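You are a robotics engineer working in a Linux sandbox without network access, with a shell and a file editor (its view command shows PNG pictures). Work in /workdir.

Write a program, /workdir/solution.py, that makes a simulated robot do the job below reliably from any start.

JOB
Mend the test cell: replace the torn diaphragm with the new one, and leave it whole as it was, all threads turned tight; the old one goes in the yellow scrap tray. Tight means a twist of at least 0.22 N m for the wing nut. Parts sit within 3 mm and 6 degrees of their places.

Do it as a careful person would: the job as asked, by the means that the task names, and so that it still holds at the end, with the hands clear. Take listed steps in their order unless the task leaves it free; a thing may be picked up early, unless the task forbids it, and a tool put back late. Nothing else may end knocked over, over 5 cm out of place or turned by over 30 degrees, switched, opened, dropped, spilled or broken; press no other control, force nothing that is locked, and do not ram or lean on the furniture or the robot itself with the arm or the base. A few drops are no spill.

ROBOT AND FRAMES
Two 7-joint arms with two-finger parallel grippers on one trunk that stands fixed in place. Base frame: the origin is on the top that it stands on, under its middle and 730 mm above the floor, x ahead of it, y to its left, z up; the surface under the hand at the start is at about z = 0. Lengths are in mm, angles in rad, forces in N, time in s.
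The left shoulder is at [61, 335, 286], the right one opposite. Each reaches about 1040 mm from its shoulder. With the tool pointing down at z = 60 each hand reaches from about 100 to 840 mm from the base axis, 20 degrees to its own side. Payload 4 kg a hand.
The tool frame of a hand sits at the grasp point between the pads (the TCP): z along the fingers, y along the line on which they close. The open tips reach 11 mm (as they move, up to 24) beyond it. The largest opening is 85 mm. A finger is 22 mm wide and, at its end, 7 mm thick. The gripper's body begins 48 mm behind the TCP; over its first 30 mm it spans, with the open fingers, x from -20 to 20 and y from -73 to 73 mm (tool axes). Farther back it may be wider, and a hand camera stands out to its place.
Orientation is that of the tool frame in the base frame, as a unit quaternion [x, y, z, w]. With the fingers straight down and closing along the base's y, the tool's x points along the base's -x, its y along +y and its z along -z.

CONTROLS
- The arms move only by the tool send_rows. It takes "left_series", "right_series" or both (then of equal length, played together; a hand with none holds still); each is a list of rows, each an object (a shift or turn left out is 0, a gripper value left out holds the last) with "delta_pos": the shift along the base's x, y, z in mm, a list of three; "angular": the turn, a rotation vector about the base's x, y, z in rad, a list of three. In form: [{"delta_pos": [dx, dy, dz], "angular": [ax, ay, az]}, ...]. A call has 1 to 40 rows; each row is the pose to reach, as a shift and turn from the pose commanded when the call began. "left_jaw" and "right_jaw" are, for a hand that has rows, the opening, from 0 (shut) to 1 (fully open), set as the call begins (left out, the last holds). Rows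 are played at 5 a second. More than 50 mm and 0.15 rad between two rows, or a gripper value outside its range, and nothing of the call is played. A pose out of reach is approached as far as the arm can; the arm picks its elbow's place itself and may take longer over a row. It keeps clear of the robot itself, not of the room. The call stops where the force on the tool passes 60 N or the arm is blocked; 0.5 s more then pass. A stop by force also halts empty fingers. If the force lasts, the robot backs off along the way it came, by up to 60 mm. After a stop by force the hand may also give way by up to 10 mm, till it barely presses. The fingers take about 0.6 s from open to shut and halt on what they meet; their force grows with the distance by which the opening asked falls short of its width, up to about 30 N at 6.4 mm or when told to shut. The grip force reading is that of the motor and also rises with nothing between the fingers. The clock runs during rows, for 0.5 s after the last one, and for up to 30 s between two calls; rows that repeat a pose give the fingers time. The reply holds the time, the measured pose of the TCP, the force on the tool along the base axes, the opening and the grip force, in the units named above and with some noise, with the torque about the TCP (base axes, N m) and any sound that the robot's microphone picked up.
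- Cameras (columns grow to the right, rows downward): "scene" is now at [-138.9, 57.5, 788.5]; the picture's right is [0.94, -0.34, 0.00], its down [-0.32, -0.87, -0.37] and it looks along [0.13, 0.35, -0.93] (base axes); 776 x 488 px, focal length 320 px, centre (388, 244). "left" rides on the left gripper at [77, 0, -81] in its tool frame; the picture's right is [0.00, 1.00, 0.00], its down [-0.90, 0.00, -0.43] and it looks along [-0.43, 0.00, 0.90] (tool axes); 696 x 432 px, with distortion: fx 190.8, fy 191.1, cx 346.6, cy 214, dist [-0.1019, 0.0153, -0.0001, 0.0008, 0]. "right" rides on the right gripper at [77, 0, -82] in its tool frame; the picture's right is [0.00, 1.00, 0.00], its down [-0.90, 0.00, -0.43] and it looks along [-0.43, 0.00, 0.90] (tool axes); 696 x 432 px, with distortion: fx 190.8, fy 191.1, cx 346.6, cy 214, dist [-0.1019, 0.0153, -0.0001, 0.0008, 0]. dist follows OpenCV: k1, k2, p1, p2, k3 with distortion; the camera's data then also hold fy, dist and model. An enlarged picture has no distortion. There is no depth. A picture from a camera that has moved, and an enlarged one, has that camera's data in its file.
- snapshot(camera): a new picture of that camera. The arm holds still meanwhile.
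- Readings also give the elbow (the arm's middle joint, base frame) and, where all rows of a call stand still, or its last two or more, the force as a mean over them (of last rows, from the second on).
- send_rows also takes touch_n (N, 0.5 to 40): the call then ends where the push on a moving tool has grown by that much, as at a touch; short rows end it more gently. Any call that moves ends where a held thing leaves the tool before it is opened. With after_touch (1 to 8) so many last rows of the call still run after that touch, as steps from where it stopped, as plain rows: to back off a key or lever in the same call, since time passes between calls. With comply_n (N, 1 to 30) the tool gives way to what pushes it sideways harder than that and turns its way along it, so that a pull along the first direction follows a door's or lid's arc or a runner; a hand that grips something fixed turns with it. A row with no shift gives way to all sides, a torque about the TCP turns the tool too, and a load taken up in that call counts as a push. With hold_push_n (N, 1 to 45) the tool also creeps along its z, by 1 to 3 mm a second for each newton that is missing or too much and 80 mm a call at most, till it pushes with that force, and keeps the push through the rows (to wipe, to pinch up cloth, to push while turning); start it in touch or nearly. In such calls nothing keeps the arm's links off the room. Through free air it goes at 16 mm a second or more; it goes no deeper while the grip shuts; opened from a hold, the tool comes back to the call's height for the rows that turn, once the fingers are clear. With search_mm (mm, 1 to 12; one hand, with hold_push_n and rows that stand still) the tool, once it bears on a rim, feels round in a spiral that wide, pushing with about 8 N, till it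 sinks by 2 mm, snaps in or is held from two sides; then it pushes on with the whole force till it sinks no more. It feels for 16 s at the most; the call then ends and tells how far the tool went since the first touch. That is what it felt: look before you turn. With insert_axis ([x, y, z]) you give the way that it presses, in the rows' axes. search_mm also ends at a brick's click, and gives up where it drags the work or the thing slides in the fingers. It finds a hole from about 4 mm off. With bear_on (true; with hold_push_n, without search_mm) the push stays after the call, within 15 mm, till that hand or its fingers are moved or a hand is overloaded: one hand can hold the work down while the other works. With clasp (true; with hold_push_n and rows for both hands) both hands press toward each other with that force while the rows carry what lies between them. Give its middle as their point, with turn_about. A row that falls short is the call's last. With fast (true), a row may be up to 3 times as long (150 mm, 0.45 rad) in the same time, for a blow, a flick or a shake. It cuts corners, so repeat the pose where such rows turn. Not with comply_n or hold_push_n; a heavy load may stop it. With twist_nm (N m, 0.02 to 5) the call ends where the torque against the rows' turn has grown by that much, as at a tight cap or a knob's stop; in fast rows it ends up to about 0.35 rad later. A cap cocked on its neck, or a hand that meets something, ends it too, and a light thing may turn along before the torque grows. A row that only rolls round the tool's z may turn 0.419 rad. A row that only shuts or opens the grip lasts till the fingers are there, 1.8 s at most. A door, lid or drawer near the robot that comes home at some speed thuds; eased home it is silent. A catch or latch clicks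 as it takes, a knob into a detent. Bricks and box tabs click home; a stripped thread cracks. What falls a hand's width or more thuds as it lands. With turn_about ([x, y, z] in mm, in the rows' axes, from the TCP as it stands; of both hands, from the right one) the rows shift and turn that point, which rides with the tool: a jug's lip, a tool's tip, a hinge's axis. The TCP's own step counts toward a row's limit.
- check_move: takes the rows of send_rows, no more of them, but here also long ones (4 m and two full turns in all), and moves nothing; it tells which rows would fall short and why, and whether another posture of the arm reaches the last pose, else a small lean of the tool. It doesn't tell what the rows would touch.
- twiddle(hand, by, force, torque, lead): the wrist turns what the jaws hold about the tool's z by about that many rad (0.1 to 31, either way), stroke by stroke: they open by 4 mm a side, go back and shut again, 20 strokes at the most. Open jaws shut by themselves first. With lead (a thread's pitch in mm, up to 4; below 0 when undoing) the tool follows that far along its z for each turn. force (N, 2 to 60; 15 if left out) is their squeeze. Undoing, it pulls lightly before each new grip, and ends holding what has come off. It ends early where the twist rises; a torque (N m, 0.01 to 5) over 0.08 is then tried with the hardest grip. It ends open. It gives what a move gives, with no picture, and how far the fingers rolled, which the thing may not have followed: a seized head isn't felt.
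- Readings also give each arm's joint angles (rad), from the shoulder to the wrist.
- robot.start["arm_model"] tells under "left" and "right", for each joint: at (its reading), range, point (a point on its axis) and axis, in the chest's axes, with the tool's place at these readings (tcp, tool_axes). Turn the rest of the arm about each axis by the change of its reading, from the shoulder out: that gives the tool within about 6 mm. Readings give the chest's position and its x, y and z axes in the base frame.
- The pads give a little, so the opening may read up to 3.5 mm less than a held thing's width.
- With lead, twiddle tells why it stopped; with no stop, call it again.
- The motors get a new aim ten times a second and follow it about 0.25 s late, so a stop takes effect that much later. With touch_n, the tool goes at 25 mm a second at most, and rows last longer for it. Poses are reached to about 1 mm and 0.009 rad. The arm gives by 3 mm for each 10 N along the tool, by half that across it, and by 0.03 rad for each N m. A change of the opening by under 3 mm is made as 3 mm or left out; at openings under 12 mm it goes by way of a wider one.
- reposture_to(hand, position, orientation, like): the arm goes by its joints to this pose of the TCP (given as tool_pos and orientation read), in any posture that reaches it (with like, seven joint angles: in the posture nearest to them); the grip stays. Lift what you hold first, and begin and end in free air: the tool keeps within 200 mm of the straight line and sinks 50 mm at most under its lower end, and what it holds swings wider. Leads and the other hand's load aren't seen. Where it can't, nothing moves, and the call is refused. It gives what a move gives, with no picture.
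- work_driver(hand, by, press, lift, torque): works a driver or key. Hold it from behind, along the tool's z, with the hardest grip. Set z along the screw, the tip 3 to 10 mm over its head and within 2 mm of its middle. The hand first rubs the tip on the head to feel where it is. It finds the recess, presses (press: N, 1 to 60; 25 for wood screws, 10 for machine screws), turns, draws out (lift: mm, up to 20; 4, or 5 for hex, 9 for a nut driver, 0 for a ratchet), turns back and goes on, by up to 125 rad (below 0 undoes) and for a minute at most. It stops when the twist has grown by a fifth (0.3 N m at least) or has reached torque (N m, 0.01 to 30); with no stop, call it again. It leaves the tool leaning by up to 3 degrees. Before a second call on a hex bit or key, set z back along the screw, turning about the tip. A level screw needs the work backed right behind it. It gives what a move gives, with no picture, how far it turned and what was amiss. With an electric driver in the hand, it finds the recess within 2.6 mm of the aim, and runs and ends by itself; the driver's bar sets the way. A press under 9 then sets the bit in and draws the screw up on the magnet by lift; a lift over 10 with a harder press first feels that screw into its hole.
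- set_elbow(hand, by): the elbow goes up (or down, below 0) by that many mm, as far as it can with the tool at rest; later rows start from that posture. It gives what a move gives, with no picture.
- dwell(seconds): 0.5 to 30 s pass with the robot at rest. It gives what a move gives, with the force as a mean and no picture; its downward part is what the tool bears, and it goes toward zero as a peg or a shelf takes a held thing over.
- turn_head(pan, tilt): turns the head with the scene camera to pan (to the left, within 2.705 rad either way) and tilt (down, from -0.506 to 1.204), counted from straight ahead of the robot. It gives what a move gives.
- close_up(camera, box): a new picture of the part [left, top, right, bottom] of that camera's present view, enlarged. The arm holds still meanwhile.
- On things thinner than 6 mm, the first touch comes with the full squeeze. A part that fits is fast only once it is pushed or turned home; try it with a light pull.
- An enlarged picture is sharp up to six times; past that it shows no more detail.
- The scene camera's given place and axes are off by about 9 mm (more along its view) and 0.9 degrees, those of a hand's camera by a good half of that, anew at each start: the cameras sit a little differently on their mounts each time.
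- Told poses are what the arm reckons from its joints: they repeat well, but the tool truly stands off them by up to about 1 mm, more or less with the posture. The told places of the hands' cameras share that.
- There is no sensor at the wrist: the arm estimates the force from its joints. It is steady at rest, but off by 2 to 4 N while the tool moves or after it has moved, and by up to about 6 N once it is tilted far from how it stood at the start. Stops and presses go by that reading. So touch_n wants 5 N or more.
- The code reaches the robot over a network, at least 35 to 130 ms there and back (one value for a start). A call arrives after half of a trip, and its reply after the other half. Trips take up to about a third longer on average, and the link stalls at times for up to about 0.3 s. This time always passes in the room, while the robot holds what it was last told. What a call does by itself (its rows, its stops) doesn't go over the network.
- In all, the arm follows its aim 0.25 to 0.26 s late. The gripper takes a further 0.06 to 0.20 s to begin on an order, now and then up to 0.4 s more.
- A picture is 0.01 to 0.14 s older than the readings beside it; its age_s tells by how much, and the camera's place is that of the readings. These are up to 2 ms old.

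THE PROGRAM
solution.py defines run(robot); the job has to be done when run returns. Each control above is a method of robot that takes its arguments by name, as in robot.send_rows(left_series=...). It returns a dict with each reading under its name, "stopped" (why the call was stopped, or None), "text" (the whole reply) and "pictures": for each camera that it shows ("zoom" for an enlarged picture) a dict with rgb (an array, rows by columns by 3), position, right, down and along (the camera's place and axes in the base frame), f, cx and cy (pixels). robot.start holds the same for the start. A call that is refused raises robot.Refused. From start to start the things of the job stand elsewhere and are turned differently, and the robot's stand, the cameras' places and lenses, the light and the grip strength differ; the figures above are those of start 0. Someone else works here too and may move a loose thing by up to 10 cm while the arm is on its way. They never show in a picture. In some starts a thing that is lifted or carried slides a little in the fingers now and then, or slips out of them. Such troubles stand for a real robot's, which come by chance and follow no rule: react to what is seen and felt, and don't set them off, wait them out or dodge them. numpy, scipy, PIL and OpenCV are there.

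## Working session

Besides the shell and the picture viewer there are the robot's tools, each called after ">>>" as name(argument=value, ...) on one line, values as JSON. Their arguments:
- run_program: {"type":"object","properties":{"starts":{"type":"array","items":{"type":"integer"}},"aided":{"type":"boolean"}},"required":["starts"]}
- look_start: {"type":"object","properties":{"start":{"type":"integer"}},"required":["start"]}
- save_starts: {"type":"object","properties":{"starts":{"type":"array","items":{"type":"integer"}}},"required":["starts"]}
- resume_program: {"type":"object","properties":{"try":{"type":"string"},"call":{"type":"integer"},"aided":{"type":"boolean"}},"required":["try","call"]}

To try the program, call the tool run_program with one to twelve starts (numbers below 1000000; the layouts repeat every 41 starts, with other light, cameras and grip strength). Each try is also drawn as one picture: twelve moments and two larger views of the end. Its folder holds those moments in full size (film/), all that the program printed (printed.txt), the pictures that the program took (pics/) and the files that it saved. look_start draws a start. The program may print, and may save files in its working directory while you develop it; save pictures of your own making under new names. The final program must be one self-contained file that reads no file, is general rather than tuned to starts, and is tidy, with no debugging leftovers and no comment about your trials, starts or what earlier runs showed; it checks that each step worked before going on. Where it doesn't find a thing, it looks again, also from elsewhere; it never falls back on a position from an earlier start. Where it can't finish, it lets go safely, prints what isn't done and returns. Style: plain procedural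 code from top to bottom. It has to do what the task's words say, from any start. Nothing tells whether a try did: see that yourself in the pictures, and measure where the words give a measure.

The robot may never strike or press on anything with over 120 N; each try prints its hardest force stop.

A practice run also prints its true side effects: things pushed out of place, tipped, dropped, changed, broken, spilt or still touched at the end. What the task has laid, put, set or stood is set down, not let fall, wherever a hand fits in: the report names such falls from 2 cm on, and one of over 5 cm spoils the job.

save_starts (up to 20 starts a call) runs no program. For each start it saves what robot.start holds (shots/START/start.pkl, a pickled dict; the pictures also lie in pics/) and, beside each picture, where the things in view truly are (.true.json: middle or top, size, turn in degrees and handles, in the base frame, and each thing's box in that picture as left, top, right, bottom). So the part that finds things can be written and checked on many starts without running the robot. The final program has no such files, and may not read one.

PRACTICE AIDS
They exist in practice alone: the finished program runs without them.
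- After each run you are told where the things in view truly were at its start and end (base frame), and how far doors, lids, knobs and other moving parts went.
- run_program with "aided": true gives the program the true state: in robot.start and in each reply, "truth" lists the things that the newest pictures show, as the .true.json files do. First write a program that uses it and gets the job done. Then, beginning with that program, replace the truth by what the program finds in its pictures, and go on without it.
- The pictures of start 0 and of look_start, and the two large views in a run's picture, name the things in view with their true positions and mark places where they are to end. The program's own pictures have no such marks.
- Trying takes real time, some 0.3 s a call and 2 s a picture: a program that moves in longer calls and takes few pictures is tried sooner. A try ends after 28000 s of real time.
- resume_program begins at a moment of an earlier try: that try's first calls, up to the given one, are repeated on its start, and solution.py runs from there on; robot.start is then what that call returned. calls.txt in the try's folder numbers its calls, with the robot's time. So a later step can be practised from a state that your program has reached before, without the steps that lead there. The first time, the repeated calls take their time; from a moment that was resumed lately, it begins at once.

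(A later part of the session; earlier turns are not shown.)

```bash
cd /workdir && cat src/a_head.py src/b_shapes.py src/c_parts.py src/d_vision.py
```

```text
"""Replace the torn diaphragm of the test cell.

One arm does the job while the other stands aside.  Every part is found by
fitting its outline to pictures of the hand camera, on the bench, in the cell
and in the fingers.  Lengths are in mm and angles in rad; a pose is a 4 x 4
matrix in the base frame, and a part's own origin is the middle of its foot.
"""
import contextlib
import itertools
import math

import cv2
import numpy as np
from scipy.optimize import least_squares
from scipy.spatial import ConvexHull
from scipy.spatial.transform import Rotation

UP = np.array([0.0, 0.0, 1.0])
TURN = 2 * math.pi
QUARTER = TURN / 4
DEG = math.pi / 180


# ---------------------------------------------------------------- geometry

def pose_of(place=(0, 0, 0), turn=(0, 0, 0)):
    pose = np.eye(4)
    pose[:3, :3] = Rotation.from_rotvec(turn).as_matrix()
    pose[:3, 3] = place
    return pose


def standing(place, yaw=0.0):
    return pose_of(place, yaw * UP)


def apply(pose, points):
    return np.asarray(points, float) @ pose[:3, :3].T + pose[:3, 3]


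def inverse(pose):
    return np.linalg.inv(pose)


def shifted(pose, shift):
    return pose_of(shift) @ pose


def heading(angle):
    return np.array([math.cos(angle), math.sin(angle), 0.0])


def bearing(vector):
    return math.atan2(vector[1], vector[0])


def wrap(angle, period=TURN):
    return (angle + period / 2) % period - period / 2


def unit(vectors):
    return vectors / np.maximum(np.linalg.norm(vectors, axis=-1, keepdims=True), 1e-9)


def apart(a, b):
    """The level distance between two places."""
    return math.hypot(a[0] - b[0], a[1] - b[1])


def tilt_of(pose):
    return math.acos(min(1.0, max(-1.0, pose[2, 2])))


def yaw_of(pose):
    return bearing(pose[:3, 0])


# ------------------------------------------------------------------ shapes

def hoops(profile):
    return np.array([r * heading(i * TURN / 16) + z * UP for r, z in profile for i in range(16)])


def lathe(profile, x=0.0):
    """A turned solid from its (radius, height) outline, counter-clockwise."""
    profile = np.array(profile, float)
    section = np.zeros((500, 200), np.uint8)
    cv2.fillPoly(section, [np.round(profile * 5).astype(np.int32)], 1)
    section = cv2.erode(section, np.ones((3, 3), np.uint8), borderValue=1)
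    return {"kind": "lathe", "profile": profile, "at": np.array([x, 0.0, 0.0]), "section": section,
            "corners": hoops(profile) + (x, 0, 0)}


def prism(one_face, other_face):
    faces = np.array([one_face, other_face], float)
    corners = faces.reshape(-1, 3)
    return {"kind": "prism", "faces": faces, "planes": ConvexHull(corners).equations, "corners": corners}


def block(x0, x1, y0, y1, z0, z1):
    corners = [(x0, y0), (x1, y0), (x1, y1), (x0, y1)]
    return prism([(x, y, z0) for x, y in corners], [(x, y, z1) for x, y in corners])


def coil(radius, wire, turns, heights):
    """A wound wire whose middle has these heights after these turns."""
    return {"kind": "coil", "radius": radius, "wire": wire, "turns": turns, "heights": heights,
            "corners": hoops([(radius + wire, heights[0] - wire), (radius + wire, heights[-1] + wire)])}


def inside(solid, points):
    if solid["kind"] == "prism":
        return (points @ solid["planes"][:, :3].T + solid["planes"][:, 3]).max(-1) < -0.15
    if solid["kind"] == "lathe":
        local = points - solid["at"]
        r = np.clip(np.hypot(local[..., 0], local[..., 1]) * 5 + 0.5, 0, 199).astype(int)
        z = np.clip(local[..., 2] * 5 + 0.5, 0, 499).astype(int)
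        return (solid["section"][z, r] > 0) & (local[..., 2] > 0.2)
    laps = np.arctan2(points[..., 1:2], points[..., :1]) / TURN % 1 + np.arange(solid["turns"][-1])
    above = np.abs(points[..., 2:] - np.interp(laps, solid["turns"], solid["heights"])).min(-1)
    return np.hypot(np.hypot(points[..., 0], points[..., 1]) - solid["radius"], above) < solid["wire"] - 0.25


def along_line(a, b, gap):
    count = int(np.linalg.norm(b - a) / gap)
    share = (np.arange(count)[:, None] + 0.5) / max(count, 1)
    return a + share * (b - a), np.tile(unit(b - a), (count, 1))


def outline(solid, eye, gap):
    """Points and directions along the edges and contours that an eye may see."""
    lines = []
    if solid["kind"] == "prism":
        one, other = solid["faces"]
        for i in range(len(one)):
            for a, b in ((one[i - 1], one[i]), (other[i - 1], other[i]), (one[i], other[i])):
                lines.append(along_line(a, b, gap))
    elif solid["kind"] == "lathe":
        sight = eye - solid["at"]
        for (r0, z0), (r, z) in zip(np.roll(solid["profile"], 1, 0), solid["profile"]):
            angles = np.linspace(0, TURN, int(TURN * r / gap), endpoint=False)
            out = np.stack([np.cos(angles), np.sin(angles), 0 * angles], 1)
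            lines.append((solid["at"] + r * out + z * UP, np.cross(UP, out)))
            if r == r0 and z > z0 and math.hypot(*sight[:2]) > r > 0:
                for side in (-1, 1):
                    rim = heading(bearing(sight) + side * math.acos(r / math.hypot(*sight[:2])))
                    lines.append(along_line(solid["at"] + r * rim + z0 * UP, solid["at"] + r * rim + z * UP, gap))
    else:
        laps = np.linspace(0, solid["turns"][-1], int(solid["turns"][-1] * TURN * solid["radius"] / gap))
        core = np.stack([solid["radius"] * np.cos(TURN * laps), solid["radius"] * np.sin(TURN * laps),
                         np.interp(laps, solid["turns"], solid["heights"])], 1)
        run = unit(np.gradient(core, axis=0))
        out = unit(np.cross(run, eye - core)) * solid["wire"]
        lines += [(core + out, run), (core - out, run)]
    return np.concatenate([line[0] for line in lines]), np.concatenate([line[1] for line in lines])


def hidden(points, eye, bodies):
    """Which points lie behind or in one of the bodies, given as (solids, pose)."""
    steps = 0.7 * 1.11 ** np.arange(50) + 0.35 * np.arange(50)
    rays = points[:, None] + unit(eye - points)[:, None] * steps[:, None]
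    rays = np.where((steps < np.linalg.norm(eye - points, axis=1)[:, None])[..., None], rays, eye)
    covered = np.zeros(len(points), bool)
    for solids, pose in bodies:
        local = apply(inverse(pose), rays)
        for solid in solids:
            covered[~covered] = inside(solid, local[~covered]).any(1)
    return covered


# ------------------------------------------------------------------- parts

STUD_X = 68.1
PITCH = 1.25
HEXAGON = [5.5 * heading(i * TURN / 6) for i in range(6)]
WING = [(7.1, 11.3), (18.75, 17.5), (18.75, 28), (-18.75, 28), (-18.75, 17.5), (-7.1, 11.3)]

PLATE = block(-105.8, 105.8, -45.4, 45.4, 0, 5.4)
BODY = block(-83.1, 83.1, -36.1, 36.1, 5.4, 41.9)
BOLTS = [prism([p + (x, y, 5.4) for p in HEXAGON], [p + (x, y, 10.8) for p in HEXAGON])
         for x in (-96, 96) for y in (-33.8, 33.8)]
STUDS = [lathe([(0, 42), (4, 42), (4, 68), (3, 69), (0, 69)], x) for x in (-STUD_X, STUD_X)]
COVER = [block(-83, 83, -29, 29, 0, 8), lathe([(0, 8), (22, 8), (22, 35), (19, 38), (0, 38)])]
NUT = [lathe([(0, 0), (9.45, 0), (9.45, 10.3), (8.45, 11.3), (0, 11.3)]),
       prism([(x, -3.75, z) for x, z in WING], [(x, 3.75, z) for x, z in WING])]
CAP = [lathe([(0, 0), (11, 0), (11, 5), (16, 5), (16, 13), (13, 16), (0, 16)])]
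SPRING = [coil(14.1, 1.7, [0, 0.65, 5.35, 6], [1.9, 1.9, 28.3, 28.3])]
PISTON = [lathe([(7.5, 0), (19, 0), (19, 6), (11, 6), (11, 26.2), (10.2, 27), (8.3, 27), (7.5, 26.2)])]
RING = [lathe([(21, 0), (28, 0), (28, 13), (27, 14), (22, 14), (21, 13)])]
DIAPHRAGM = [lathe([(0, 0), (27.5, 0), (27.5, 3), (20.9, 3), (19.4, 3), (7, 3), (7, 17.5), (5.5, 19), (0, 19)])]
TRAY = [block(-65, 65, -55, 55, 0, 4), block(-65, -62, -55, 55, 4, 28), block(62, 65, -55, 55, 4, 28),
        block(-62, 62, -55, -52, 4, 28), block(-62, 62, 52, 55, 4, 28)]
TRAY_FLOOR = 4.0

# seat: the height of the foot in the cell; entry: how deep it goes in; grip: the TCP's height over the foot;
# opening: of the jaws before and after; width: where they take it; period: the turn after which it looks the same.
FIELDS = ("solids", "seat", "entry", "grip", "opening", "width", "period")
PARTS = {name: dict(zip(FIELDS, values)) for name, *values in (
    ("first wing nut", NUT, 61, 8, 38, 36, 7.5, TURN / 2),
    ("second wing nut", NUT, 61, 8, 38, 36, 7.5, TURN / 2),
    ("cover", COVER, 53, 33, 39, 65, 44, TURN / 2),
    ("spring cap", CAP, 70, 5, 29.5, 50, 32, 0),
    ("spring", SPRING, 45, 21, 35.5, 50, 32, TURN),
    ("piston", PISTON, 39, 16, 39.5, 40, 22, 0),
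    ("clamp ring", RING, 39, 3, 26, 72, 56, 0),
    ("torn diaphragm", DIAPHRAGM, 36, 6, 31, 35, 14, 0),
    ("new diaphragm", DIAPHRAGM, 36, 6, 31, 35, 14, 0))}
ORDER = list(PARTS)
NUTS = {"first wing nut": -STUD_X, "second wing nut": STUD_X}
STACK = ["cover", "spring cap", "spring", "piston", "clamp ring"]


def moved(solid, x, z):
    if solid["kind"] == "prism":
        return prism(*(solid["faces"] + (x, 0, z)))
    return lathe(solid["profile"] + (0, z), x)


OPEN_CELL = ([PLATE, block(-29, 29, -36.1, 36.1, 5.4, 38.9)] + BOLTS + STUDS
             + [block(29 * side, 83.1 * side, -36.1, 36.1, 5.4, 41.9) for side in (-1, 1)])
CLOSED_CELL = ([PLATE] + BOLTS + [BODY] + [moved(solid, 0, 53) for solid in COVER]
               + [moved(solid, x, 61) for x in (-STUD_X, STUD_X) for solid in NUT])
CELL_SHADES = [0.25] + [1.0] * 4 + [0.75, 1.0, 1.0] + [0.6, 0.18] * 2


def tip_of(opening):
    """How far the finger tips reach beyond the TCP."""
    return float(np.interp(opening, [0, 20, 40, 56, 72, 85], [24, 24, 22.6, 19.9, 16, 11]))


def fingers(opening):
    """The gripper as blocks in the tool frame."""
    tip, pad = tip_of(opening), opening / 2
    return [block(-x, x, side * (pad + inner), side * (pad + outer), tip - back, tip - front)
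            for side in (-1, 1)
            for x, inner, outer, back, front in ((11.5, -0.3, 8, 38, -0.5), (8, 6, 16, 50, 6), (14, 6, 26, 75, 36))]


def hand_points(opening):
    """Points on the fingers, the palm, the camera and the wrist, in the tool frame."""
    solids = fingers(opening) + [block(-20, 20, -45, 45, -78, -48), block(-38, 38, -45, 45, -130, -70),
                                 block(38, 100, -45, 45, -120, -70), block(-50, 50, -50, 50, -260, -130)]
    return np.concatenate([outline(solid, UP, 7)[0] for solid in solids] + [solid["corners"] for solid in solids])


def part_points(solids):
    """Points on and in a part, in its own frame."""
    rim = np.concatenate([outline(solid, UP, 7)[0] if solid["kind"] == "prism" else solid["corners"]
                          for solid in solids])
    return np.concatenate([rim, rim * (0.5, 0.5, 1), rim * (1, 0, 1)])
# ------------------------------------------------------------------ vision

def view_of(picture, mount=np.eye(4)):
    """A picture with its camera; mount is the camera's true pose in its told one."""
    told = np.eye(4)
    told[:3] = np.stack([picture[key] for key in ("right", "down", "along", "position")], 1)
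    told[:3, :3] = Rotation.from_matrix(told[:3, :3]).as_matrix()
    return {"told": told, "pose": told @ mount, "rgb": np.asarray(picture["rgb"]), "dist": picture.get("dist"),
            "focal": np.array([picture["f"], picture.get("fy", picture["f"])]),
            "centre": np.array([picture["cx"], picture["cy"]]), "fingers": [], "slopes": {}}


def project(view, points):
    local = apply(inverse(view["pose"]), points)
    flat = local[..., :2] / np.maximum(local[..., 2:], 1e-3)
    if view["dist"] is not None:
        k1, k2, p1, p2, k3 = view["dist"]
        flat = np.clip(flat, -9, 9)
        x, y = flat[..., 0], flat[..., 1]
        r2 = x * x + y * y
        gain = 1 + r2 * (k1 + r2 * (k2 + r2 * k3))
        flat = np.stack([x * gain + 2 * p1 * x * y + p2 * (r2 + 2 * x * x),
                         y * gain + p1 * (r2 + 2 * y * y) + 2 * p2 * x * y], -1)
    return flat * view["focal"] + view["centre"] - 0.5


def in_frame(view, pixels, margin=4):
    rows, columns = view["rgb"].shape[:2]
    return ((pixels >= margin) & (pixels < np.array([columns, rows]) - margin)).all(-1)


def pixels_per_mm(view, point):
    return view["focal"][0] / max(30.0, apply(inverse(view["pose"]), point)[2])


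def pick_up(image, pixels):
    """The image's values at any array of pixel places."""
    flat = np.clip(pixels, -5, 5000).astype(np.float32).reshape(-1, pixels.shape[-2], 2)
    values = [cv2.remap(image, flat[i:i + 30000], None, cv2.INTER_LINEAR) for i in range(0, len(flat), 30000)]
    return np.concatenate(values).reshape(pixels.shape[:-1] + image.shape[2:])


def slopes(view, blur):
    """The picture's structure tensor, in units of its own grain."""
    blur = max(1.0, round(blur * 2) / 2)
    if blur not in view["slopes"]:
        smooth = cv2.GaussianBlur(np.log(view["rgb"].astype(np.float32) + 25), (0, 0), blur)
        dx, dy = (cv2.Sobel(smooth, cv2.CV_32F, *order) for order in ((1, 0), (0, 1)))
        tensor = np.stack([(dx * dx).sum(2), (dx * dy).sum(2), (dy * dy).sum(2)], 2)
        grain = max(np.median(tensor[::3, ::3, 0] + tensor[::3, ::3, 2]), (0.03 / blur) ** 2)
        view["slopes"][blur] = tensor / np.float32(grain)
    return view["slopes"][blur]


def edge_strength(tensor, pixels, normals):
    """How much steeper the picture is across an edge than along it."""
    xx, xy, yy = np.moveaxis(pick_up(tensor, pixels), -1, 0)
    nx, ny = normals[..., 0], normals[..., 1]
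    across = np.maximum(xx * nx * nx + 2 * xy * nx * ny + yy * ny * ny, 0)
    return np.maximum(np.sqrt(across) - 1.5 * np.sqrt(np.maximum(xx + yy - across, 0)), 0)


def seen_edges(view, solids, pose, others, gap):
    """The part's edge points and directions, in its own frame, that show in the view."""
    eye = view["pose"][:3, 3]
    lines = [outline(solid, apply(inverse(pose), eye), gap) for solid in solids]
    points, runs = (np.concatenate(column) for column in zip(*lines))
    keep = in_frame(view, project(view, apply(pose, points)))
    points, runs = points[keep], runs[keep]
    keep = ~hidden(apply(pose, points), eye, [(solids, pose)] + list(others) + view["fingers"])
    return points[keep], runs[keep]


def edges_in_picture(view, pose, points, runs):
    pixels = project(view, apply(pose, points))
    ahead = unit(project(view, apply(pose, points + 0.1 * runs)) - pixels)
    return pixels, ahead[:, ::-1] * (1, -1)


def edge_offsets(view, pixels, normals, reach):
    """For each edge point, the way to the likeliest edge within reach, and a weight."""
    steps = np.linspace(-1, 1, 33) * max(2.0 * reach, 2.5)
    strength = edge_strength(slopes(view, reach / 4), pixels[:, None] + normals[:, None] * steps[:, None],
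                             normals[:, None])
    before, here, after = strength[:, :-2], strength[:, 1:-1], strength[:, 2:]
    merit = (here >= before) * (here > after) * here / (here + 4) * np.exp(-0.5 * (steps[1:-1] / max(reach, 1)) ** 2)
    best = np.arange(len(pixels)), merit.argmax(1)
    bend = np.minimum(before[best] - 2 * here[best] + after[best], -1e-6)
    offsets = steps[1:-1][best[1]] + np.clip((before[best] - after[best]) / (2 * bend), -1, 1) * (steps[1] - steps[0])
    return offsets, merit[best] * (here[best] > 1.5)


def nudged(pose, step, frame):
    """The pose shifted and turned by six numbers in the axes of a frame."""
    return frame @ pose_of(step[:3], step[3:]) @ inverse(frame) @ pose


def fit_step(rows, offsets, weights, reach, total, spread):
    """One robust least-squares step; spread is how far each number may stray from zero."""
    step = np.zeros(len(spread))
    for _ in range(4):
        weight = weights / (1 + ((offsets - rows @ step) / (0.5 * reach)) ** 2) ** 2 / reach ** 2
        step = np.linalg.solve(rows.T @ (rows * weight[:, None]) + np.diag(spread ** -2.0),
                               rows.T @ (weight * offsets) - total / spread ** 2)
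    return step


def refine(view, solids, pose, others, spread, frame=None, reaches=(1.0, 0.6, 0.4, 0.3, 0.25), gap=1.5):
    """Draws the part's edges onto those of the picture; gives the pose and how well they match."""
    frame = pose if frame is None else frame
    spread = np.maximum(spread, 1e-6)
    total = np.zeros(6)
    scale = pixels_per_mm(view, pose[:3, 3])
    for i, reach in enumerate(reaches):
        now = nudged(pose, total, frame)
        if i in (0, len(reaches) // 2):
            points, runs = seen_edges(view, solids, now, others, gap)
        if len(points) < 12:
            return now, 0.0
        pixels, normals = edges_in_picture(view, now, points, runs)
        offsets, weights = edge_offsets(view, pixels, normals, reach * scale)
        rows = np.stack([((project(view, apply(nudged(pose, total + step, frame), points)) - pixels) * normals).sum(1)
                         for step in 1e-4 * np.eye(6)], 1) / 1e-4
        total += fit_step(rows, offsets, weights, max(reach * scale, 1.0), total, spread)
    now = nudged(pose, total, frame)
    offsets, weights = edge_offsets(view, *edges_in_picture(view, now, points, runs), 0.25 * scale)
    return now, float(np.mean(weights * (np.abs(offsets) < max(0.4 * scale, 1.0))))


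def search(view, solids, poses, others, shifts, coarse, count=1, gap=2.5):
    """The best few of the poses, each tried at all the shifts, which lie about coarse apart."""
    found = []
    for pose in poses:
        points, runs = seen_edges(view, solids, pose, others, gap)
        if len(points) < 12:
            continue
        normals = edges_in_picture(view, pose, points, runs)[1]
        tensor = slopes(view, 0.6 * coarse * pixels_per_mm(view, pose[:3, 3]))
        strength = edge_strength(tensor, project(view, apply(pose, points) + shifts[:, None]), normals)
        scores = (strength / (strength + 4)).mean(1)
        for _ in range(count):
            best = scores.argmax()
            found.append((float(scores[best]), shifted(pose, shifts[best])))
            scores[np.linalg.norm(shifts - shifts[best], axis=1) < 2.5 * coarse] = -1
    return [pose for _, pose in sorted(found, key=lambda pair: -pair[0])[:count]]


def grid(reach, step, one=(1, 0, 0), other=(0, 1, 0)):
    ticks = np.arange(-round(reach / step), round(reach / step) + 1) * step
    return (ticks[:, None, None] * np.array(one) + ticks[None, :, None] * np.array(other)).reshape(-1, 3)


def calibrate(views, solids, guesses):
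    """Fits a standing thing's place and yaw together with the camera's mount; guesses has a pose per view."""
    spread = np.array([1e3, 1e3, 1e3, 6, 6, 6, 0.012, 0.012, 0.012])
    numbers = np.r_[guesses[-1][:2, 3], yaw_of(guesses[-1]), np.zeros(6)]

    def arrange(values):
        for view in views:
            view["pose"] = view["told"] @ pose_of(values[3:6], values[6:])
        return standing((values[0], values[1], 0), values[2])

    def misfit(values):
        pose = arrange(values)
        return np.concatenate([((project(view, apply(pose, points)) - targets) * normals).sum(1)
                               for view, (points, targets, normals) in zip(views, matches)]
                              + [0.3 * (values / spread)[3:]])

    for reaches in ((2.5, 2, 1.5, 1, 0.7, 0.5), (0.7, 0.5, 0.4)):
        matches = []
        for view, guess in zip(views, guesses):
            pose = refine(view, solids, guess, [], [3, 3, 3, 0.01, 0.01, 0.03], reaches=reaches, gap=3.0)[0]
            points, runs = seen_edges(view, solids, pose, [], 3.0)
            pixels, normals = edges_in_picture(view, pose, points, runs)
            scale = pixels_per_mm(view, pose[:3, 3])
            offsets, weights = edge_offsets(view, pixels, normals, 0.4 * scale)
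            matches.append((points, pixels + offsets[:, None] * normals, normals * weights[:, None] ** 0.5 / scale))
        numbers = least_squares(misfit, numbers, loss="soft_l1", f_scale=0.15, x_scale=[1, 1, 0.01] + [1] * 3 + [0.01] * 3).x
        guesses = [arrange(numbers)] * len(views)
    return guesses[0], pose_of(numbers[3:6], numbers[6:]), float(np.percentile(np.abs(misfit(numbers)), 75))


def edge_profiles(view, pose, points, runs):
    """How the picture's edge strength runs across each of a part's edge points, scaled for comparing."""
    pixels, normals = edges_in_picture(view, pose, points, runs)
    scale = pixels_per_mm(view, pose[:3, 3])
    steps = np.linspace(-1.8, 1.8, 19)[:, None] * scale
    strength = edge_strength(slopes(view, 0.25 * scale), pixels[:, None] + normals[:, None] * steps, normals[:, None])
    strength = strength / (strength + 4)
    return unit((strength - strength.mean(1, keepdims=True)).ravel())
```

```bash
cd /workdir && cat src/e_scene.py src/f_arm.py src/g_survey.py
```

```text
MAP_STEP = 2.0


def on_level(view, pixels, height):
    """Where the sight lines through pixels of an undistorted view meet a level plane."""
    rays = np.c_[(np.asarray(pixels) + 0.5 - view["centre"]) / view["focal"], np.ones(len(pixels))] @ view["pose"][:3, :3].T
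    eye = view["pose"][:3, 3]
    return eye + rays * ((height - eye[2]) / np.minimum(rays[:, 2:], -0.05))


def cell_candidates(view, count):
    """Where the head camera's picture looks most like a drawing of the closed cell."""
    grey = cv2.GaussianBlur(np.log(view["rgb"].astype(np.float32).mean(2) + 15), (0, 0), 0.8)
    grey = cv2.copyMakeBorder(grey, 200, 200, 200, 200, cv2.BORDER_REPLICATE)
    found = []
    for place in grid(900, 120):
        middle = project(view, place + 40 * UP)
        if np.linalg.norm(place) > 950 or not in_frame(view, middle, -10):
            continue
        column, row = np.round(middle).astype(int) + 200
        for yaw in np.arange(0, 180, 9) * DEG:
            drawing = np.ones((240, 240), np.float32)
            for solid, shade in zip(CLOSED_CELL, CELL_SHADES):
                pixels = project(view, apply(standing(place, yaw), solid["corners"])) - middle + 120
                cv2.fillConvexPoly(drawing, cv2.convexHull(np.round(pixels).astype(np.int32)), shade)
            mask = cv2.dilate((drawing < 1).astype(np.uint8), np.ones((9, 9), np.uint8))
            cv2.fillConvexPoly(mask, cv2.convexHull(cv2.findNonZero(mask)), 1)
            x, y, w, h = cv2.boundingRect(mask)
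            drawing = cv2.GaussianBlur(np.log(drawing), (0, 0), 1.2)[y:y + h, x:x + w]
            window = grey[row + y - 150:row + y + h - 90, column + x - 150:column + x + w - 90]
            scores = cv2.matchTemplate(window, drawing, cv2.TM_CCOEFF_NORMED, mask=mask[y:y + h, x:x + w])
            score, at = cv2.minMaxLoc(np.where(np.abs(scores) <= 1, scores, 0))[1::2]
            found.append((score, standing(on_level(view, [middle + at - 30], 40)[0] - 40 * UP, yaw)))
    best = []
    for score, pose in sorted(found, key=lambda pair: -pair[0]):
        if len(best) < count and all(apart(pose[:3, 3], other[:3, 3]) > 60 for _, other in best):
            best.append((score, pose))
    return best


def disc(radius):
    return cv2.getStructuringElement(cv2.MORPH_ELLIPSE, (2 * round(radius / MAP_STEP) + 1,) * 2)


def on_map(places, points):
    return (np.asarray(points)[..., 1::-1] - places[0, 0, 1::-1]) / MAP_STEP


def footprint(places, solids, pose, eye=None):
    """The part of the map that lies under a thing, or behind it for an eye."""
    mask = np.zeros(places.shape[:2], np.uint8)
    for solid in solids:
        corners = apply(pose, solid["corners"])
        if eye is not None:
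            corners = eye + (corners - eye) * eye[2] / (eye[2] - corners[:, 2:])
        cv2.fillConvexPoly(mask, cv2.convexHull(np.round(on_map(places, corners)).astype(np.int32)), 1)
    return mask


def colours_on_map(view, places, height):
    """The view laid onto a level plane, as logarithms of its colours, and what of the plane it shows."""
    points = places + height * UP
    pixels = project(view, points)
    local = apply(inverse(view["pose"]), points)
    shown = in_frame(view, pixels) & (np.hypot(local[..., 0], local[..., 1]) < 2.2 * local[..., 2])
    smooth = cv2.GaussianBlur(np.log(view["rgb"].astype(np.float32) + 15), (0, 0), 0.8)
    return pick_up(smooth, pixels), shown


def past_the_robot(view, places, columns):
    """Which places the view shows with neither its own gripper nor one of the robot's columns in the way."""
    eye = view["pose"][:3, 3]
    rays = (places - eye)[..., :2]
    shown = colours_on_map(view, places, 0)[1]
    for foot, radius in columns:
        share = np.clip(rays @ (foot - eye)[:2] / np.maximum((rays ** 2).sum(2), 1), 0, 1)
        shown &= np.linalg.norm(eye[:2] + share[..., None] * rays - foot[:2], axis=2) > radius + 6
    solids, tool = view["fingers"][0]
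    start, ends = apply(inverse(tool), eye), apply(inverse(tool), places)
    for x in (15, -15):
        passing = start + (ends - start) * (start[0] - x) / np.maximum(start[0] - ends[..., :1], 1e-3)
        shown &= (passing[..., 2] > 22) | ((np.abs(passing[..., 1]) < 30) & (passing[..., 2] > -35)) | (np.abs(passing[..., 1]) > 90)
    return shown


def bench_like(view, places, shown, sample):
    """Which of the shown places look smooth, and coloured as most of a sample of them."""
    tensor = pick_up(slopes(view, 1), project(view, places))
    smooth = shown & (tensor[..., 0] + tensor[..., 2] < 8)
    if (smooth & sample).sum() < 200:
        return None
    colours = colours_on_map(view, places, 0)[0]
    tint = colours - np.median(colours[smooth & sample], 0)
    return smooth & (np.ptp(tint, axis=2) < 0.3) & (np.abs(tint.mean(2)) < 0.75)


def bare_bench(view, places, cell, columns):
    """One where the view shows bench that reaches up to the cell, else minus one, or nought where it shows nothing."""
    whole = {"corners": np.concatenate([solid["corners"] for solid in CLOSED_CELL])}
    shown = past_the_robot(view, places, columns) & (footprint(places, [whole], cell, view["pose"][:3, 3]) == 0)
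    plate = footprint(places, [PLATE], cell)
    beside = cv2.dilate(plate, disc(60)) > cv2.dilate(plate, disc(20))
    bench = bench_like(view, places, shown, beside)
    if bench is None:
        return np.zeros(plate.shape)
    bench = cv2.morphologyEx(bench.astype(np.uint8), cv2.MORPH_OPEN, disc(10))
    labels = cv2.connectedComponents(bench, connectivity=4)[1]
    names, counts = np.unique(labels[beside & (bench > 0)], return_counts=True)
    return shown * (2.0 * np.isin(labels, names[counts > 120]) - 1)


def blobs(view, places, shown, solids):
    """Poses for a part at the blots of about its size among the shown places, the likeliest first."""
    bench, eye = bench_like(view, places, shown, shown), view["pose"][:3, 3]
    if bench is None:
        return []
    blots = cv2.morphologyEx((shown & ~bench).astype(np.uint8), cv2.MORPH_CLOSE, disc(4))
    cv2.fillPoly(blots, cv2.findContours(blots, cv2.RETR_EXTERNAL, cv2.CHAIN_APPROX_SIMPLE)[0], 1)
    blots = cv2.morphologyEx(blots, cv2.MORPH_OPEN, disc(6))
    found = []
    for contour in cv2.findContours(blots, cv2.RETR_EXTERNAL, cv2.CHAIN_APPROX_SIMPLE)[0]:
        corners = cv2.boxPoints(cv2.minAreaRect(contour))[:, ::-1] * MAP_STEP + places[0, 0, :2]
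        pose = standing((*corners.mean(0), 0), bearing(max(np.diff(corners, axis=0), key=np.linalg.norm)))
        shade = footprint(places, solids, pose, eye) > 0
        if shade.any():
            misfit = abs(math.log(cv2.contourArea(contour) / (cv2.dilate(shade * np.uint8(1), disc(4)).sum()) + 1e-6))
            found.append((misfit, shifted(pose, pose[:3, 3] - places[shade].mean(0))))
    return [pose for misfit, pose in sorted(found, key=lambda pair: pair[0]) if misfit < 1.2]


def patches(view, places, height, test, sizes):
    """The patches of one colour on a level plane that have about these two sizes, as (misfit, pose)."""
    colours, shown = colours_on_map(view, places, height)
    tint = colours - np.median(colours[shown] - colours[shown][:, 1:2], 0)
    mask = cv2.morphologyEx((shown & test(*np.moveaxis(tint, 2, 0))).astype(np.uint8), cv2.MORPH_CLOSE, disc(4))
    found = []
    for contour in cv2.findContours(mask, cv2.RETR_EXTERNAL, cv2.CHAIN_APPROX_SIMPLE)[0]:
        corners = cv2.boxPoints(cv2.minAreaRect(contour))[:, ::-1] * MAP_STEP + places[0, 0, :2]
        sides = sorted((corners[1] - corners[0], corners[2] - corners[1]), key=np.linalg.norm, reverse=True)
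        misfit = np.abs(np.linalg.norm(sides, axis=1) + MAP_STEP - sizes).max()
        if misfit < 0.15 * sizes[0] + 4:
            found.append((misfit, standing((*corners.mean(0), 0), bearing(sides[0]))))
    return found


def is_red(red, green, blue):
    return (red - green > 0.55) & (green - blue < 0.35)


def is_yellow(red, green, blue):
    return (green - blue > 0.42) & (red - green > 0.05) & (red - green < 0.55)


# ----------------------------------------------------------------- the arm
# A stance is five numbers: the TCP's place, the azimuth of the camera's side of the hand,
# and how far the fingers lean toward that side.

STILL = [{"delta_pos": [0.0, 0.0, 0.0]}]
SIDES = {"right": 1, "left": -1}
WRIST = 310.0
SHOULDER = 286.0
CLEAR = 150.0
LOOKOUT = 240.0
COLUMN_BERTH = 180.0
ELBOW_PLAY = 0.3


class Trouble(Exception):
    """A step that can't be finished."""


def order(job, control, **arguments):
    reply = getattr(job["robot"], control)(**arguments)
    job["readings"].update(reply)
    return reply


def reading(job, name):
    return job["readings"][job["hand"] + "_" + name]


def tool_pose(job):
    return pose_of(reading(job, "tool_pos"), Rotation.from_quat(reading(job, "orientation")).as_rotvec())


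def tool_at(stance):
    return standing(stance[:3], stance[3]) @ pose_of(turn=(0, -stance[4], 0)) @ np.diag([1.0, -1, -1, 1])


def arm_bearing(job, place):
    return bearing(place[:3] - job["bases"][job["hand"]])


def easy_azimuth(job, place):
    return arm_bearing(job, place) - SIDES[job["hand"]] * 35 * DEG


def stance_now(job):
    """The present stance, with the azimuth counted the way the wrist is wound."""
    tool = tool_pose(job)
    wound = arm_bearing(job, tool[:3, 3]) + SIDES[job["hand"]] * reading(job, "joint angles")[6]
    azimuth = wound + wrap(bearing(tool[:3, 1]) + TURN / 4 - wound)
    return np.r_[tool[:3, 3], azimuth, math.asin(tool[:3, 2] @ heading(azimuth))]


def at_height(stance, height):
    return np.r_[stance[:2], height, stance[3:]]


def round_the_column(job, start, goal):
    """The stances after the start on a line to a goal, bent where it would pass close to the other arm's column."""
    foot = next(base for hand, base in job["bases"].items() if hand != job["hand"])
    length, way = apart(start, goal), []
    for share in np.linspace(0, 1, int(length / 50) + 2)[1:-1]:
        stance = start + share * (goal - start)
        least = min(COLUMN_BERTH, apart(start, foot) + 0.6 * share * length, apart(goal, foot) + 0.6 * (1 - share) * length)
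        if apart(stance, foot) < least:
            way.append(np.r_[foot[:2] + least * unit(stance[:2] - foot[:2]), stance[2:]])
    return way + [goal]


def between(job, stances, step, turn):
    """The stances after the first on a way through all of them, at most a step and a turn apart."""
    way = [stances[0]]
    for start, goal in zip(stances, stances[1:]):
        for corner in round_the_column(job, start, goal):
            change = corner - way[-1]
            count = max(1, math.ceil(np.linalg.norm(change[:3]) / step), math.ceil(math.hypot(*change[3:]) / turn))
            way += [corner - change * left / count for left in range(count)[::-1]]
    return way[1:]


def rows_through(job, stances):
    now, rows, last = tool_pose(job), [], np.zeros(3)
    for stance in stances:
        tool = tool_at(stance)
        turn = Rotation.from_matrix(tool[:3, :3] @ now[:3, :3].T).as_rotvec()
        last = min((turn, turn - TURN * unit(turn)), key=lambda vector: np.linalg.norm(vector - last))
        rows.append({"delta_pos": (tool[:3, 3] - now[:3, 3]).tolist(), "angular": last.tolist()})
    return rows


def straight_rows(shift, step=45.0):
    count = max(1, math.ceil(np.linalg.norm(shift) / step))
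    return [{"delta_pos": (shift * (i + 1) / count).tolist()} for i in range(count)]


def rolling_rows(roll, lift=0.0):
    """Rows that ease into and out of a roll about the upright, which keeps the hand on its axis."""
    count = max(2, math.ceil(abs(roll) / 0.16))
    shares = (1 - np.cos(np.arange(1, count + 1) * math.pi / count)) / 2
    return [{"delta_pos": [0.0, 0.0, lift * share], "angular": [0.0, 0.0, roll * share]} for share in shares]


def follow_held(job):
    """Keeps track of the carried part."""
    name = job["held"]["name"]
    pose = tool_pose(job) @ job["held"]["pose"]
    if reading(job, "opening") < 3:
        print(f"The {name} has slipped out of the fingers.")
        pose = fallen_pose(job, name, pose)
        job["held"] = None
    job["things"][name]["pose"] = pose


def send(job, rows, opening=None, **options):
    """Plays rows on the working hand; tells whether the call was stopped."""
    options[job["hand"] + "_series"] = rows
    if opening is not None:
        options[job["hand"] + "_jaw"] = min(1.0, opening / 85)
    stopped = order(job, "send_rows", **options)["stopped"]
    if job["held"]:
        follow_held(job)
    return bool(stopped)


def reachable(job, stances, leeway=0.0):
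    """Whether the arm can go through the stances, with some leeway to all sides at the last two."""
    spare = [stance + np.r_[leeway * heading(i * QUARTER), 0, 0] for stance in stances[:-3:-1] for i in range(4) if leeway]
    rows = rows_through(job, between(job, [stance_now(job)] + stances + spare, 300, 0.7))
    try:
        return not any("fall short" in key for key in job["robot"].check_move(**{job["hand"] + "_series": rows}))
    except job["robot"].Refused:
        return False


def arrived(job, goal, slack=3.0):
    miss = stance_now(job) - goal
    return np.linalg.norm(miss[:3]) < slack and math.hypot(*miss[3:]) < 0.02 + slack / 100


def keep_elbow_up(job):
    if reading(job, "elbow")[2] < 440:
        with contextlib.suppress(job["robot"].Refused):
            order(job, "set_elbow", hand=job["hand"], by=80)


def glide(job, goal, opening=None, step=45.0, **options):
    """Moves to a stance; tells whether the hand got there."""
    way = between(job, [stance_now(job), goal], step, 0.13)
    for piece in np.array_split(way, math.ceil(len(way) / 16)):
        if send(job, rows_through(job, piece), opening, **options) or not arrived(job, piece[-1], 10):
            break
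    return arrived(job, goal)


def rise(job, height):
    now = stance_now(job)
    return now[2] > height - 3 or glide(job, at_height(now, height))


def travel(job, goal, opening=None):
    """Goes up, across and down to a stance in free air; tells whether the hand got there."""
    if not rise(job, min(goal[2], CLEAR)):
        return False
    glide(job, at_height(goal, max(goal[2], stance_now(job)[2] if apart(goal, stance_now(job)) > 150 else 0)), opening)
    keep_elbow_up(job)
    return arrived(job, goal) or (apart(goal, stance_now(job)) < 25 and glide(job, goal))


def elbow_astray(job):
    """How far the third joint is from where it holds the elbow away from the robot's middle; the arm reaches most so."""
    stance = stance_now(job)
    roll = stance[3] - easy_azimuth(job, stance)
    return reading(job, "joint angles")[2] + 0.65 * SIDES[job["hand"]] + 0.27 * roll


def swing_elbow_out(job):
    if abs(elbow_astray(job)) > ELBOW_PLAY and rise(job, LOOKOUT):
        joints = np.array(reading(job, "joint angles")) - 1.75 * elbow_astray(job) * np.eye(7)[2]
        with contextlib.suppress(job["robot"].Refused):
            order(job, "reposture_to", hand=job["hand"], position=list(reading(job, "tool_pos")),
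                  orientation=list(reading(job, "orientation")), like=joints.tolist())


def feel_down(job, goal, heights):
    """Comes down by stages at these heights over a stance, which keeps the joints' play taken up.

    Tells whether nothing was in the way."""
    stages = [at_height(goal, goal[2] + height) for height in heights]
    glide(job, stages[0])
    return all(glide(job, stage, step=5, touch_n=12) or glide(job, stage, step=2, touch_n=12) for stage in stages[1:])


def press_down(job, height, force):
    """Sinks slowly to a height of the TCP; tells whether it touched something before."""
    depth = min(58.0, max(1.0, stance_now(job)[2] - height))
    return send(job, straight_rows(-depth * UP, 1.5), touch_n=force)


def take_view(job, middle=None, half=0.0):
    """A picture of the hand camera: its whole view, or enlarged round a point."""
    if middle is None:
        picture = order(job, "snapshot", camera=job["hand"])["pictures"][job["hand"]]
        job["lens"] = dict(view_of(picture), pose=inverse(tool_pose(job)) @ view_of(picture)["told"])
    else:
        lens = dict(job["lens"], pose=tool_pose(job) @ job["lens"]["pose"] @ job["mount"])
        size = np.array(lens["rgb"].shape[1::-1], float)
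        reach = min(200.0, max(36.0, half * pixels_per_mm(lens, middle)))
        pixel = np.clip(project(lens, middle), reach, size - reach)
        box = np.r_[pixel - reach, pixel + reach].tolist()
        picture = order(job, "close_up", camera=job["hand"], box=box)["pictures"]["zoom"]
    return dict(view_of(picture, job["mount"]), fingers=[(fingers(reading(job, "opening")), tool_pose(job))])


# -------------------------------------------------------------- the survey

HIGH = 350.0
GOOD_FIT = 0.25


def stand_aside(job, hand, place):
    """Lifts the hand that isn't needed and swings it away from a place."""
    job["hand"] = hand
    rise(job, HIGH + 50)
    base, start = job["bases"][hand], stance_now(job)
    first, radius = arm_bearing(job, start), apart(start, base)
    swing = arm_bearing(job, place) - SIDES[hand] * 120 * DEG - first
    if swing * SIDES[hand] < 0:
        way = [np.r_[base + (radius + (500 - radius) * share) * heading(first + swing * share) + start[2] * UP,
                     start[3] + swing * share, 0] for share in np.linspace(0, 1, int(abs(swing) / 0.07) + 2)[1:]]
        send(job, rows_through(job, way[:40]))


def cell_seen_from_above(job, guess):
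    """Takes the better placed hand high over a guess; gives the cell's pose if it is there."""
    place = guess[:3, 3]
    idle, hand = sorted(SIDES, key=lambda name: -abs(apart(place, job["bases"][name]) - 480))
    job["hand"] = hand
    rise(job, HIGH)
    stand_aside(job, idle, place)
    job["hand"] = hand
    yaw = easy_azimuth(job, place) + wrap(yaw_of(guess) - easy_azimuth(job, place), TURN / 2)
    stance = np.r_[place[:2], HIGH, yaw, 0]
    if not (reachable(job, [stance]) and travel(job, stance, 85)):
        return None
    take_view(job)
    view = take_view(job, place + 40 * UP, 170)
    poses = [standing(place, yaw + turn) for turn in np.arange(-15, 16, 2.5) * DEG]
    pose = search(view, CLOSED_CELL, poses, [], grid(54, 3), 3, gap=6)[0]
    pose, quality = refine(view, CLOSED_CELL, pose, [], [4, 4, 8, 0.01, 0.01, 0.05], reaches=(3, 2, 1.5, 1, 1), gap=3)
    return standing(pose[:3, 3] * (1, 1, 0), yaw_of(pose)) if quality > GOOD_FIT else None


def find_cell(job):
    pictures = job["robot"].start["pictures"]
    pan, tilt = job["readings"]["head pan, tilt"]
    for look in (None, (pan + 0.5, tilt), (pan - 0.5, tilt), (0.0, 0.9), (-pan, tilt)):
        if look:
            order(job, "turn_head", pan=float(np.clip(look[0], -2.7, 2.7)), tilt=min(look[1], 1.2))
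            pictures = order(job, "snapshot", camera="scene")["pictures"]
        for score, guess in cell_candidates(view_of(pictures["scene"]), 3):
            pose = cell_seen_from_above(job, guess) if score > 0.45 else None
            if pose is not None:
                return pose
    raise Trouble("the test cell was not found")


def measure_cell(job, guess):
    """Views the closed cell from several sides; gives its pose and wide views of the bench round it."""
    place = guess[:3, 3]
    yaw = easy_azimuth(job, place) + wrap(yaw_of(guess) - easy_azimuth(job, place))
    swing_elbow_out(job)
    wide, close, guesses = [], [], []
    for along, height, roll in ((0, 240, 60), (60, 240, 0), (-60, 240, 0), (-20, 150, 0), (0, 150, -70),
                                (0, 150, -135), (0, 240, -135)):
        stance = np.r_[place + along * heading(yaw) + height * UP, yaw + SIDES[job["hand"]] * roll * DEG, 0]
        if reachable(job, [stance]) and travel(job, stance):
            wide.append(take_view(job))
            close.append(take_view(job, place + 40 * UP, 115))
            guesses.append(search(close[-1], CLOSED_CELL, [guess], [], grid(21, 1.5), 1.5, gap=5)[0])
    if len(close) < 3:
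        raise Trouble("the hand can't view the cell from enough sides")
    pose, job["mount"], residual = calibrate(close, CLOSED_CELL, guesses)
    if residual > 0.9:
        raise Trouble("the cell doesn't look as it should")
    for view in wide:
        view["pose"] = view["told"] @ job["mount"]
    return pose, wide


def columns(job):
    """The robot's own uprights, as (foot, radius)."""
    return [(base, 50) for base in job["bases"].values()] + [(np.zeros(3), 62)]


def map_ground(job):
    """Notes how high the unknown things may be that stand where the bench wasn't seen bare."""
    places = job["places"]
    known = sum(footprint(places, thing["solids"][:1], thing["pose"]) for thing in job["things"].values())
    unknown = (~job["bare"] & (cv2.dilate(known, disc(14)) == 0)).astype(np.uint8)
    unknown = cv2.morphologyEx(unknown, cv2.MORPH_OPEN, disc(4))
    depth = cv2.distanceTransform(unknown, cv2.DIST_L2, 5) * MAP_STEP
    job["ground"] = unknown * np.minimum(12 + 2.5 * depth, 280).astype(np.float32)
    for foot, radius in columns(job):
        job["ground"][np.linalg.norm(places - foot, axis=2) < radius - 10] = 160


def lookouts(job, place):
    """Takes the hand to one high stance after the other, from over a place outward, and yields the view from each."""
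    visited = []
    for spot, turn in itertools.product(place * (1, 1, 0) + sorted(grid(240, 40), key=np.linalg.norm), (0, -60, 60)):
        if len(visited) < 9 and all(apart(spot, other) > 85 for other in visited):
            azimuth = easy_azimuth(job, spot) + SIDES[job["hand"]] * turn * DEG
            stance = np.r_[spot - 50 * heading(azimuth) + LOOKOUT * UP, azimuth, 0]
            way = [at_height(stance_now(job), max(CLEAR, stance_now(job)[2])), stance]
            if (passable(job, [job["ground"]] * 2, hand_points(85), way) and reachable(job, way)
                    and rise(job, CLEAR) and travel(job, stance, None if job["held"] else 85)):
                visited.append(spot)
                yield take_view(job)


def find_by_colour(job, name, views, place):
    """Notes where the tray or the new diaphragm stands, from views at hand or else from the lookouts."""
    solids, *look = (TRAY, 24, is_yellow, (130, 110)) if name == "tray" else (DIAPHRAGM, 3, is_red, (55, 55))
    for some in itertools.chain([views], ([view] for view in lookouts(job, place))):
        found = [patch for view in some for patch in patches(view, job["places"], *look)]
        if found:
            job["things"][name] = {"solids": solids, "pose": min(found, key=lambda patch: patch[0])[1]}
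            return
    raise Trouble(f"the {name} was not found")


def seat_of(job, name):
    return job["things"]["cell"]["pose"] @ standing((NUTS.get(name, 0), 0, PARTS[name]["seat"]))


def survey(job):
    """Finds the cell, the bare bench, the tray and the new diaphragm."""
    cell, views = measure_cell(job, find_cell(job))
    job["things"]["cell"] = {"solids": OPEN_CELL, "pose": cell}
    for name in list(NUTS) + STACK + ["torn diaphragm"]:
        job["things"][name] = {"solids": PARTS[name]["solids"], "pose": seat_of(job, name)}
    job["places"] = (cell[:3, 3] + grid(420, MAP_STEP)).reshape(421, 421, 3)
    job["bare"] = sum(bare_bench(view, job["places"], cell, columns(job)) for view in views) > 0
    map_ground(job)
    for name in ("tray", "new diaphragm"):
        find_by_colour(job, name, views, cell[:3, 3])
    map_ground(job)
```

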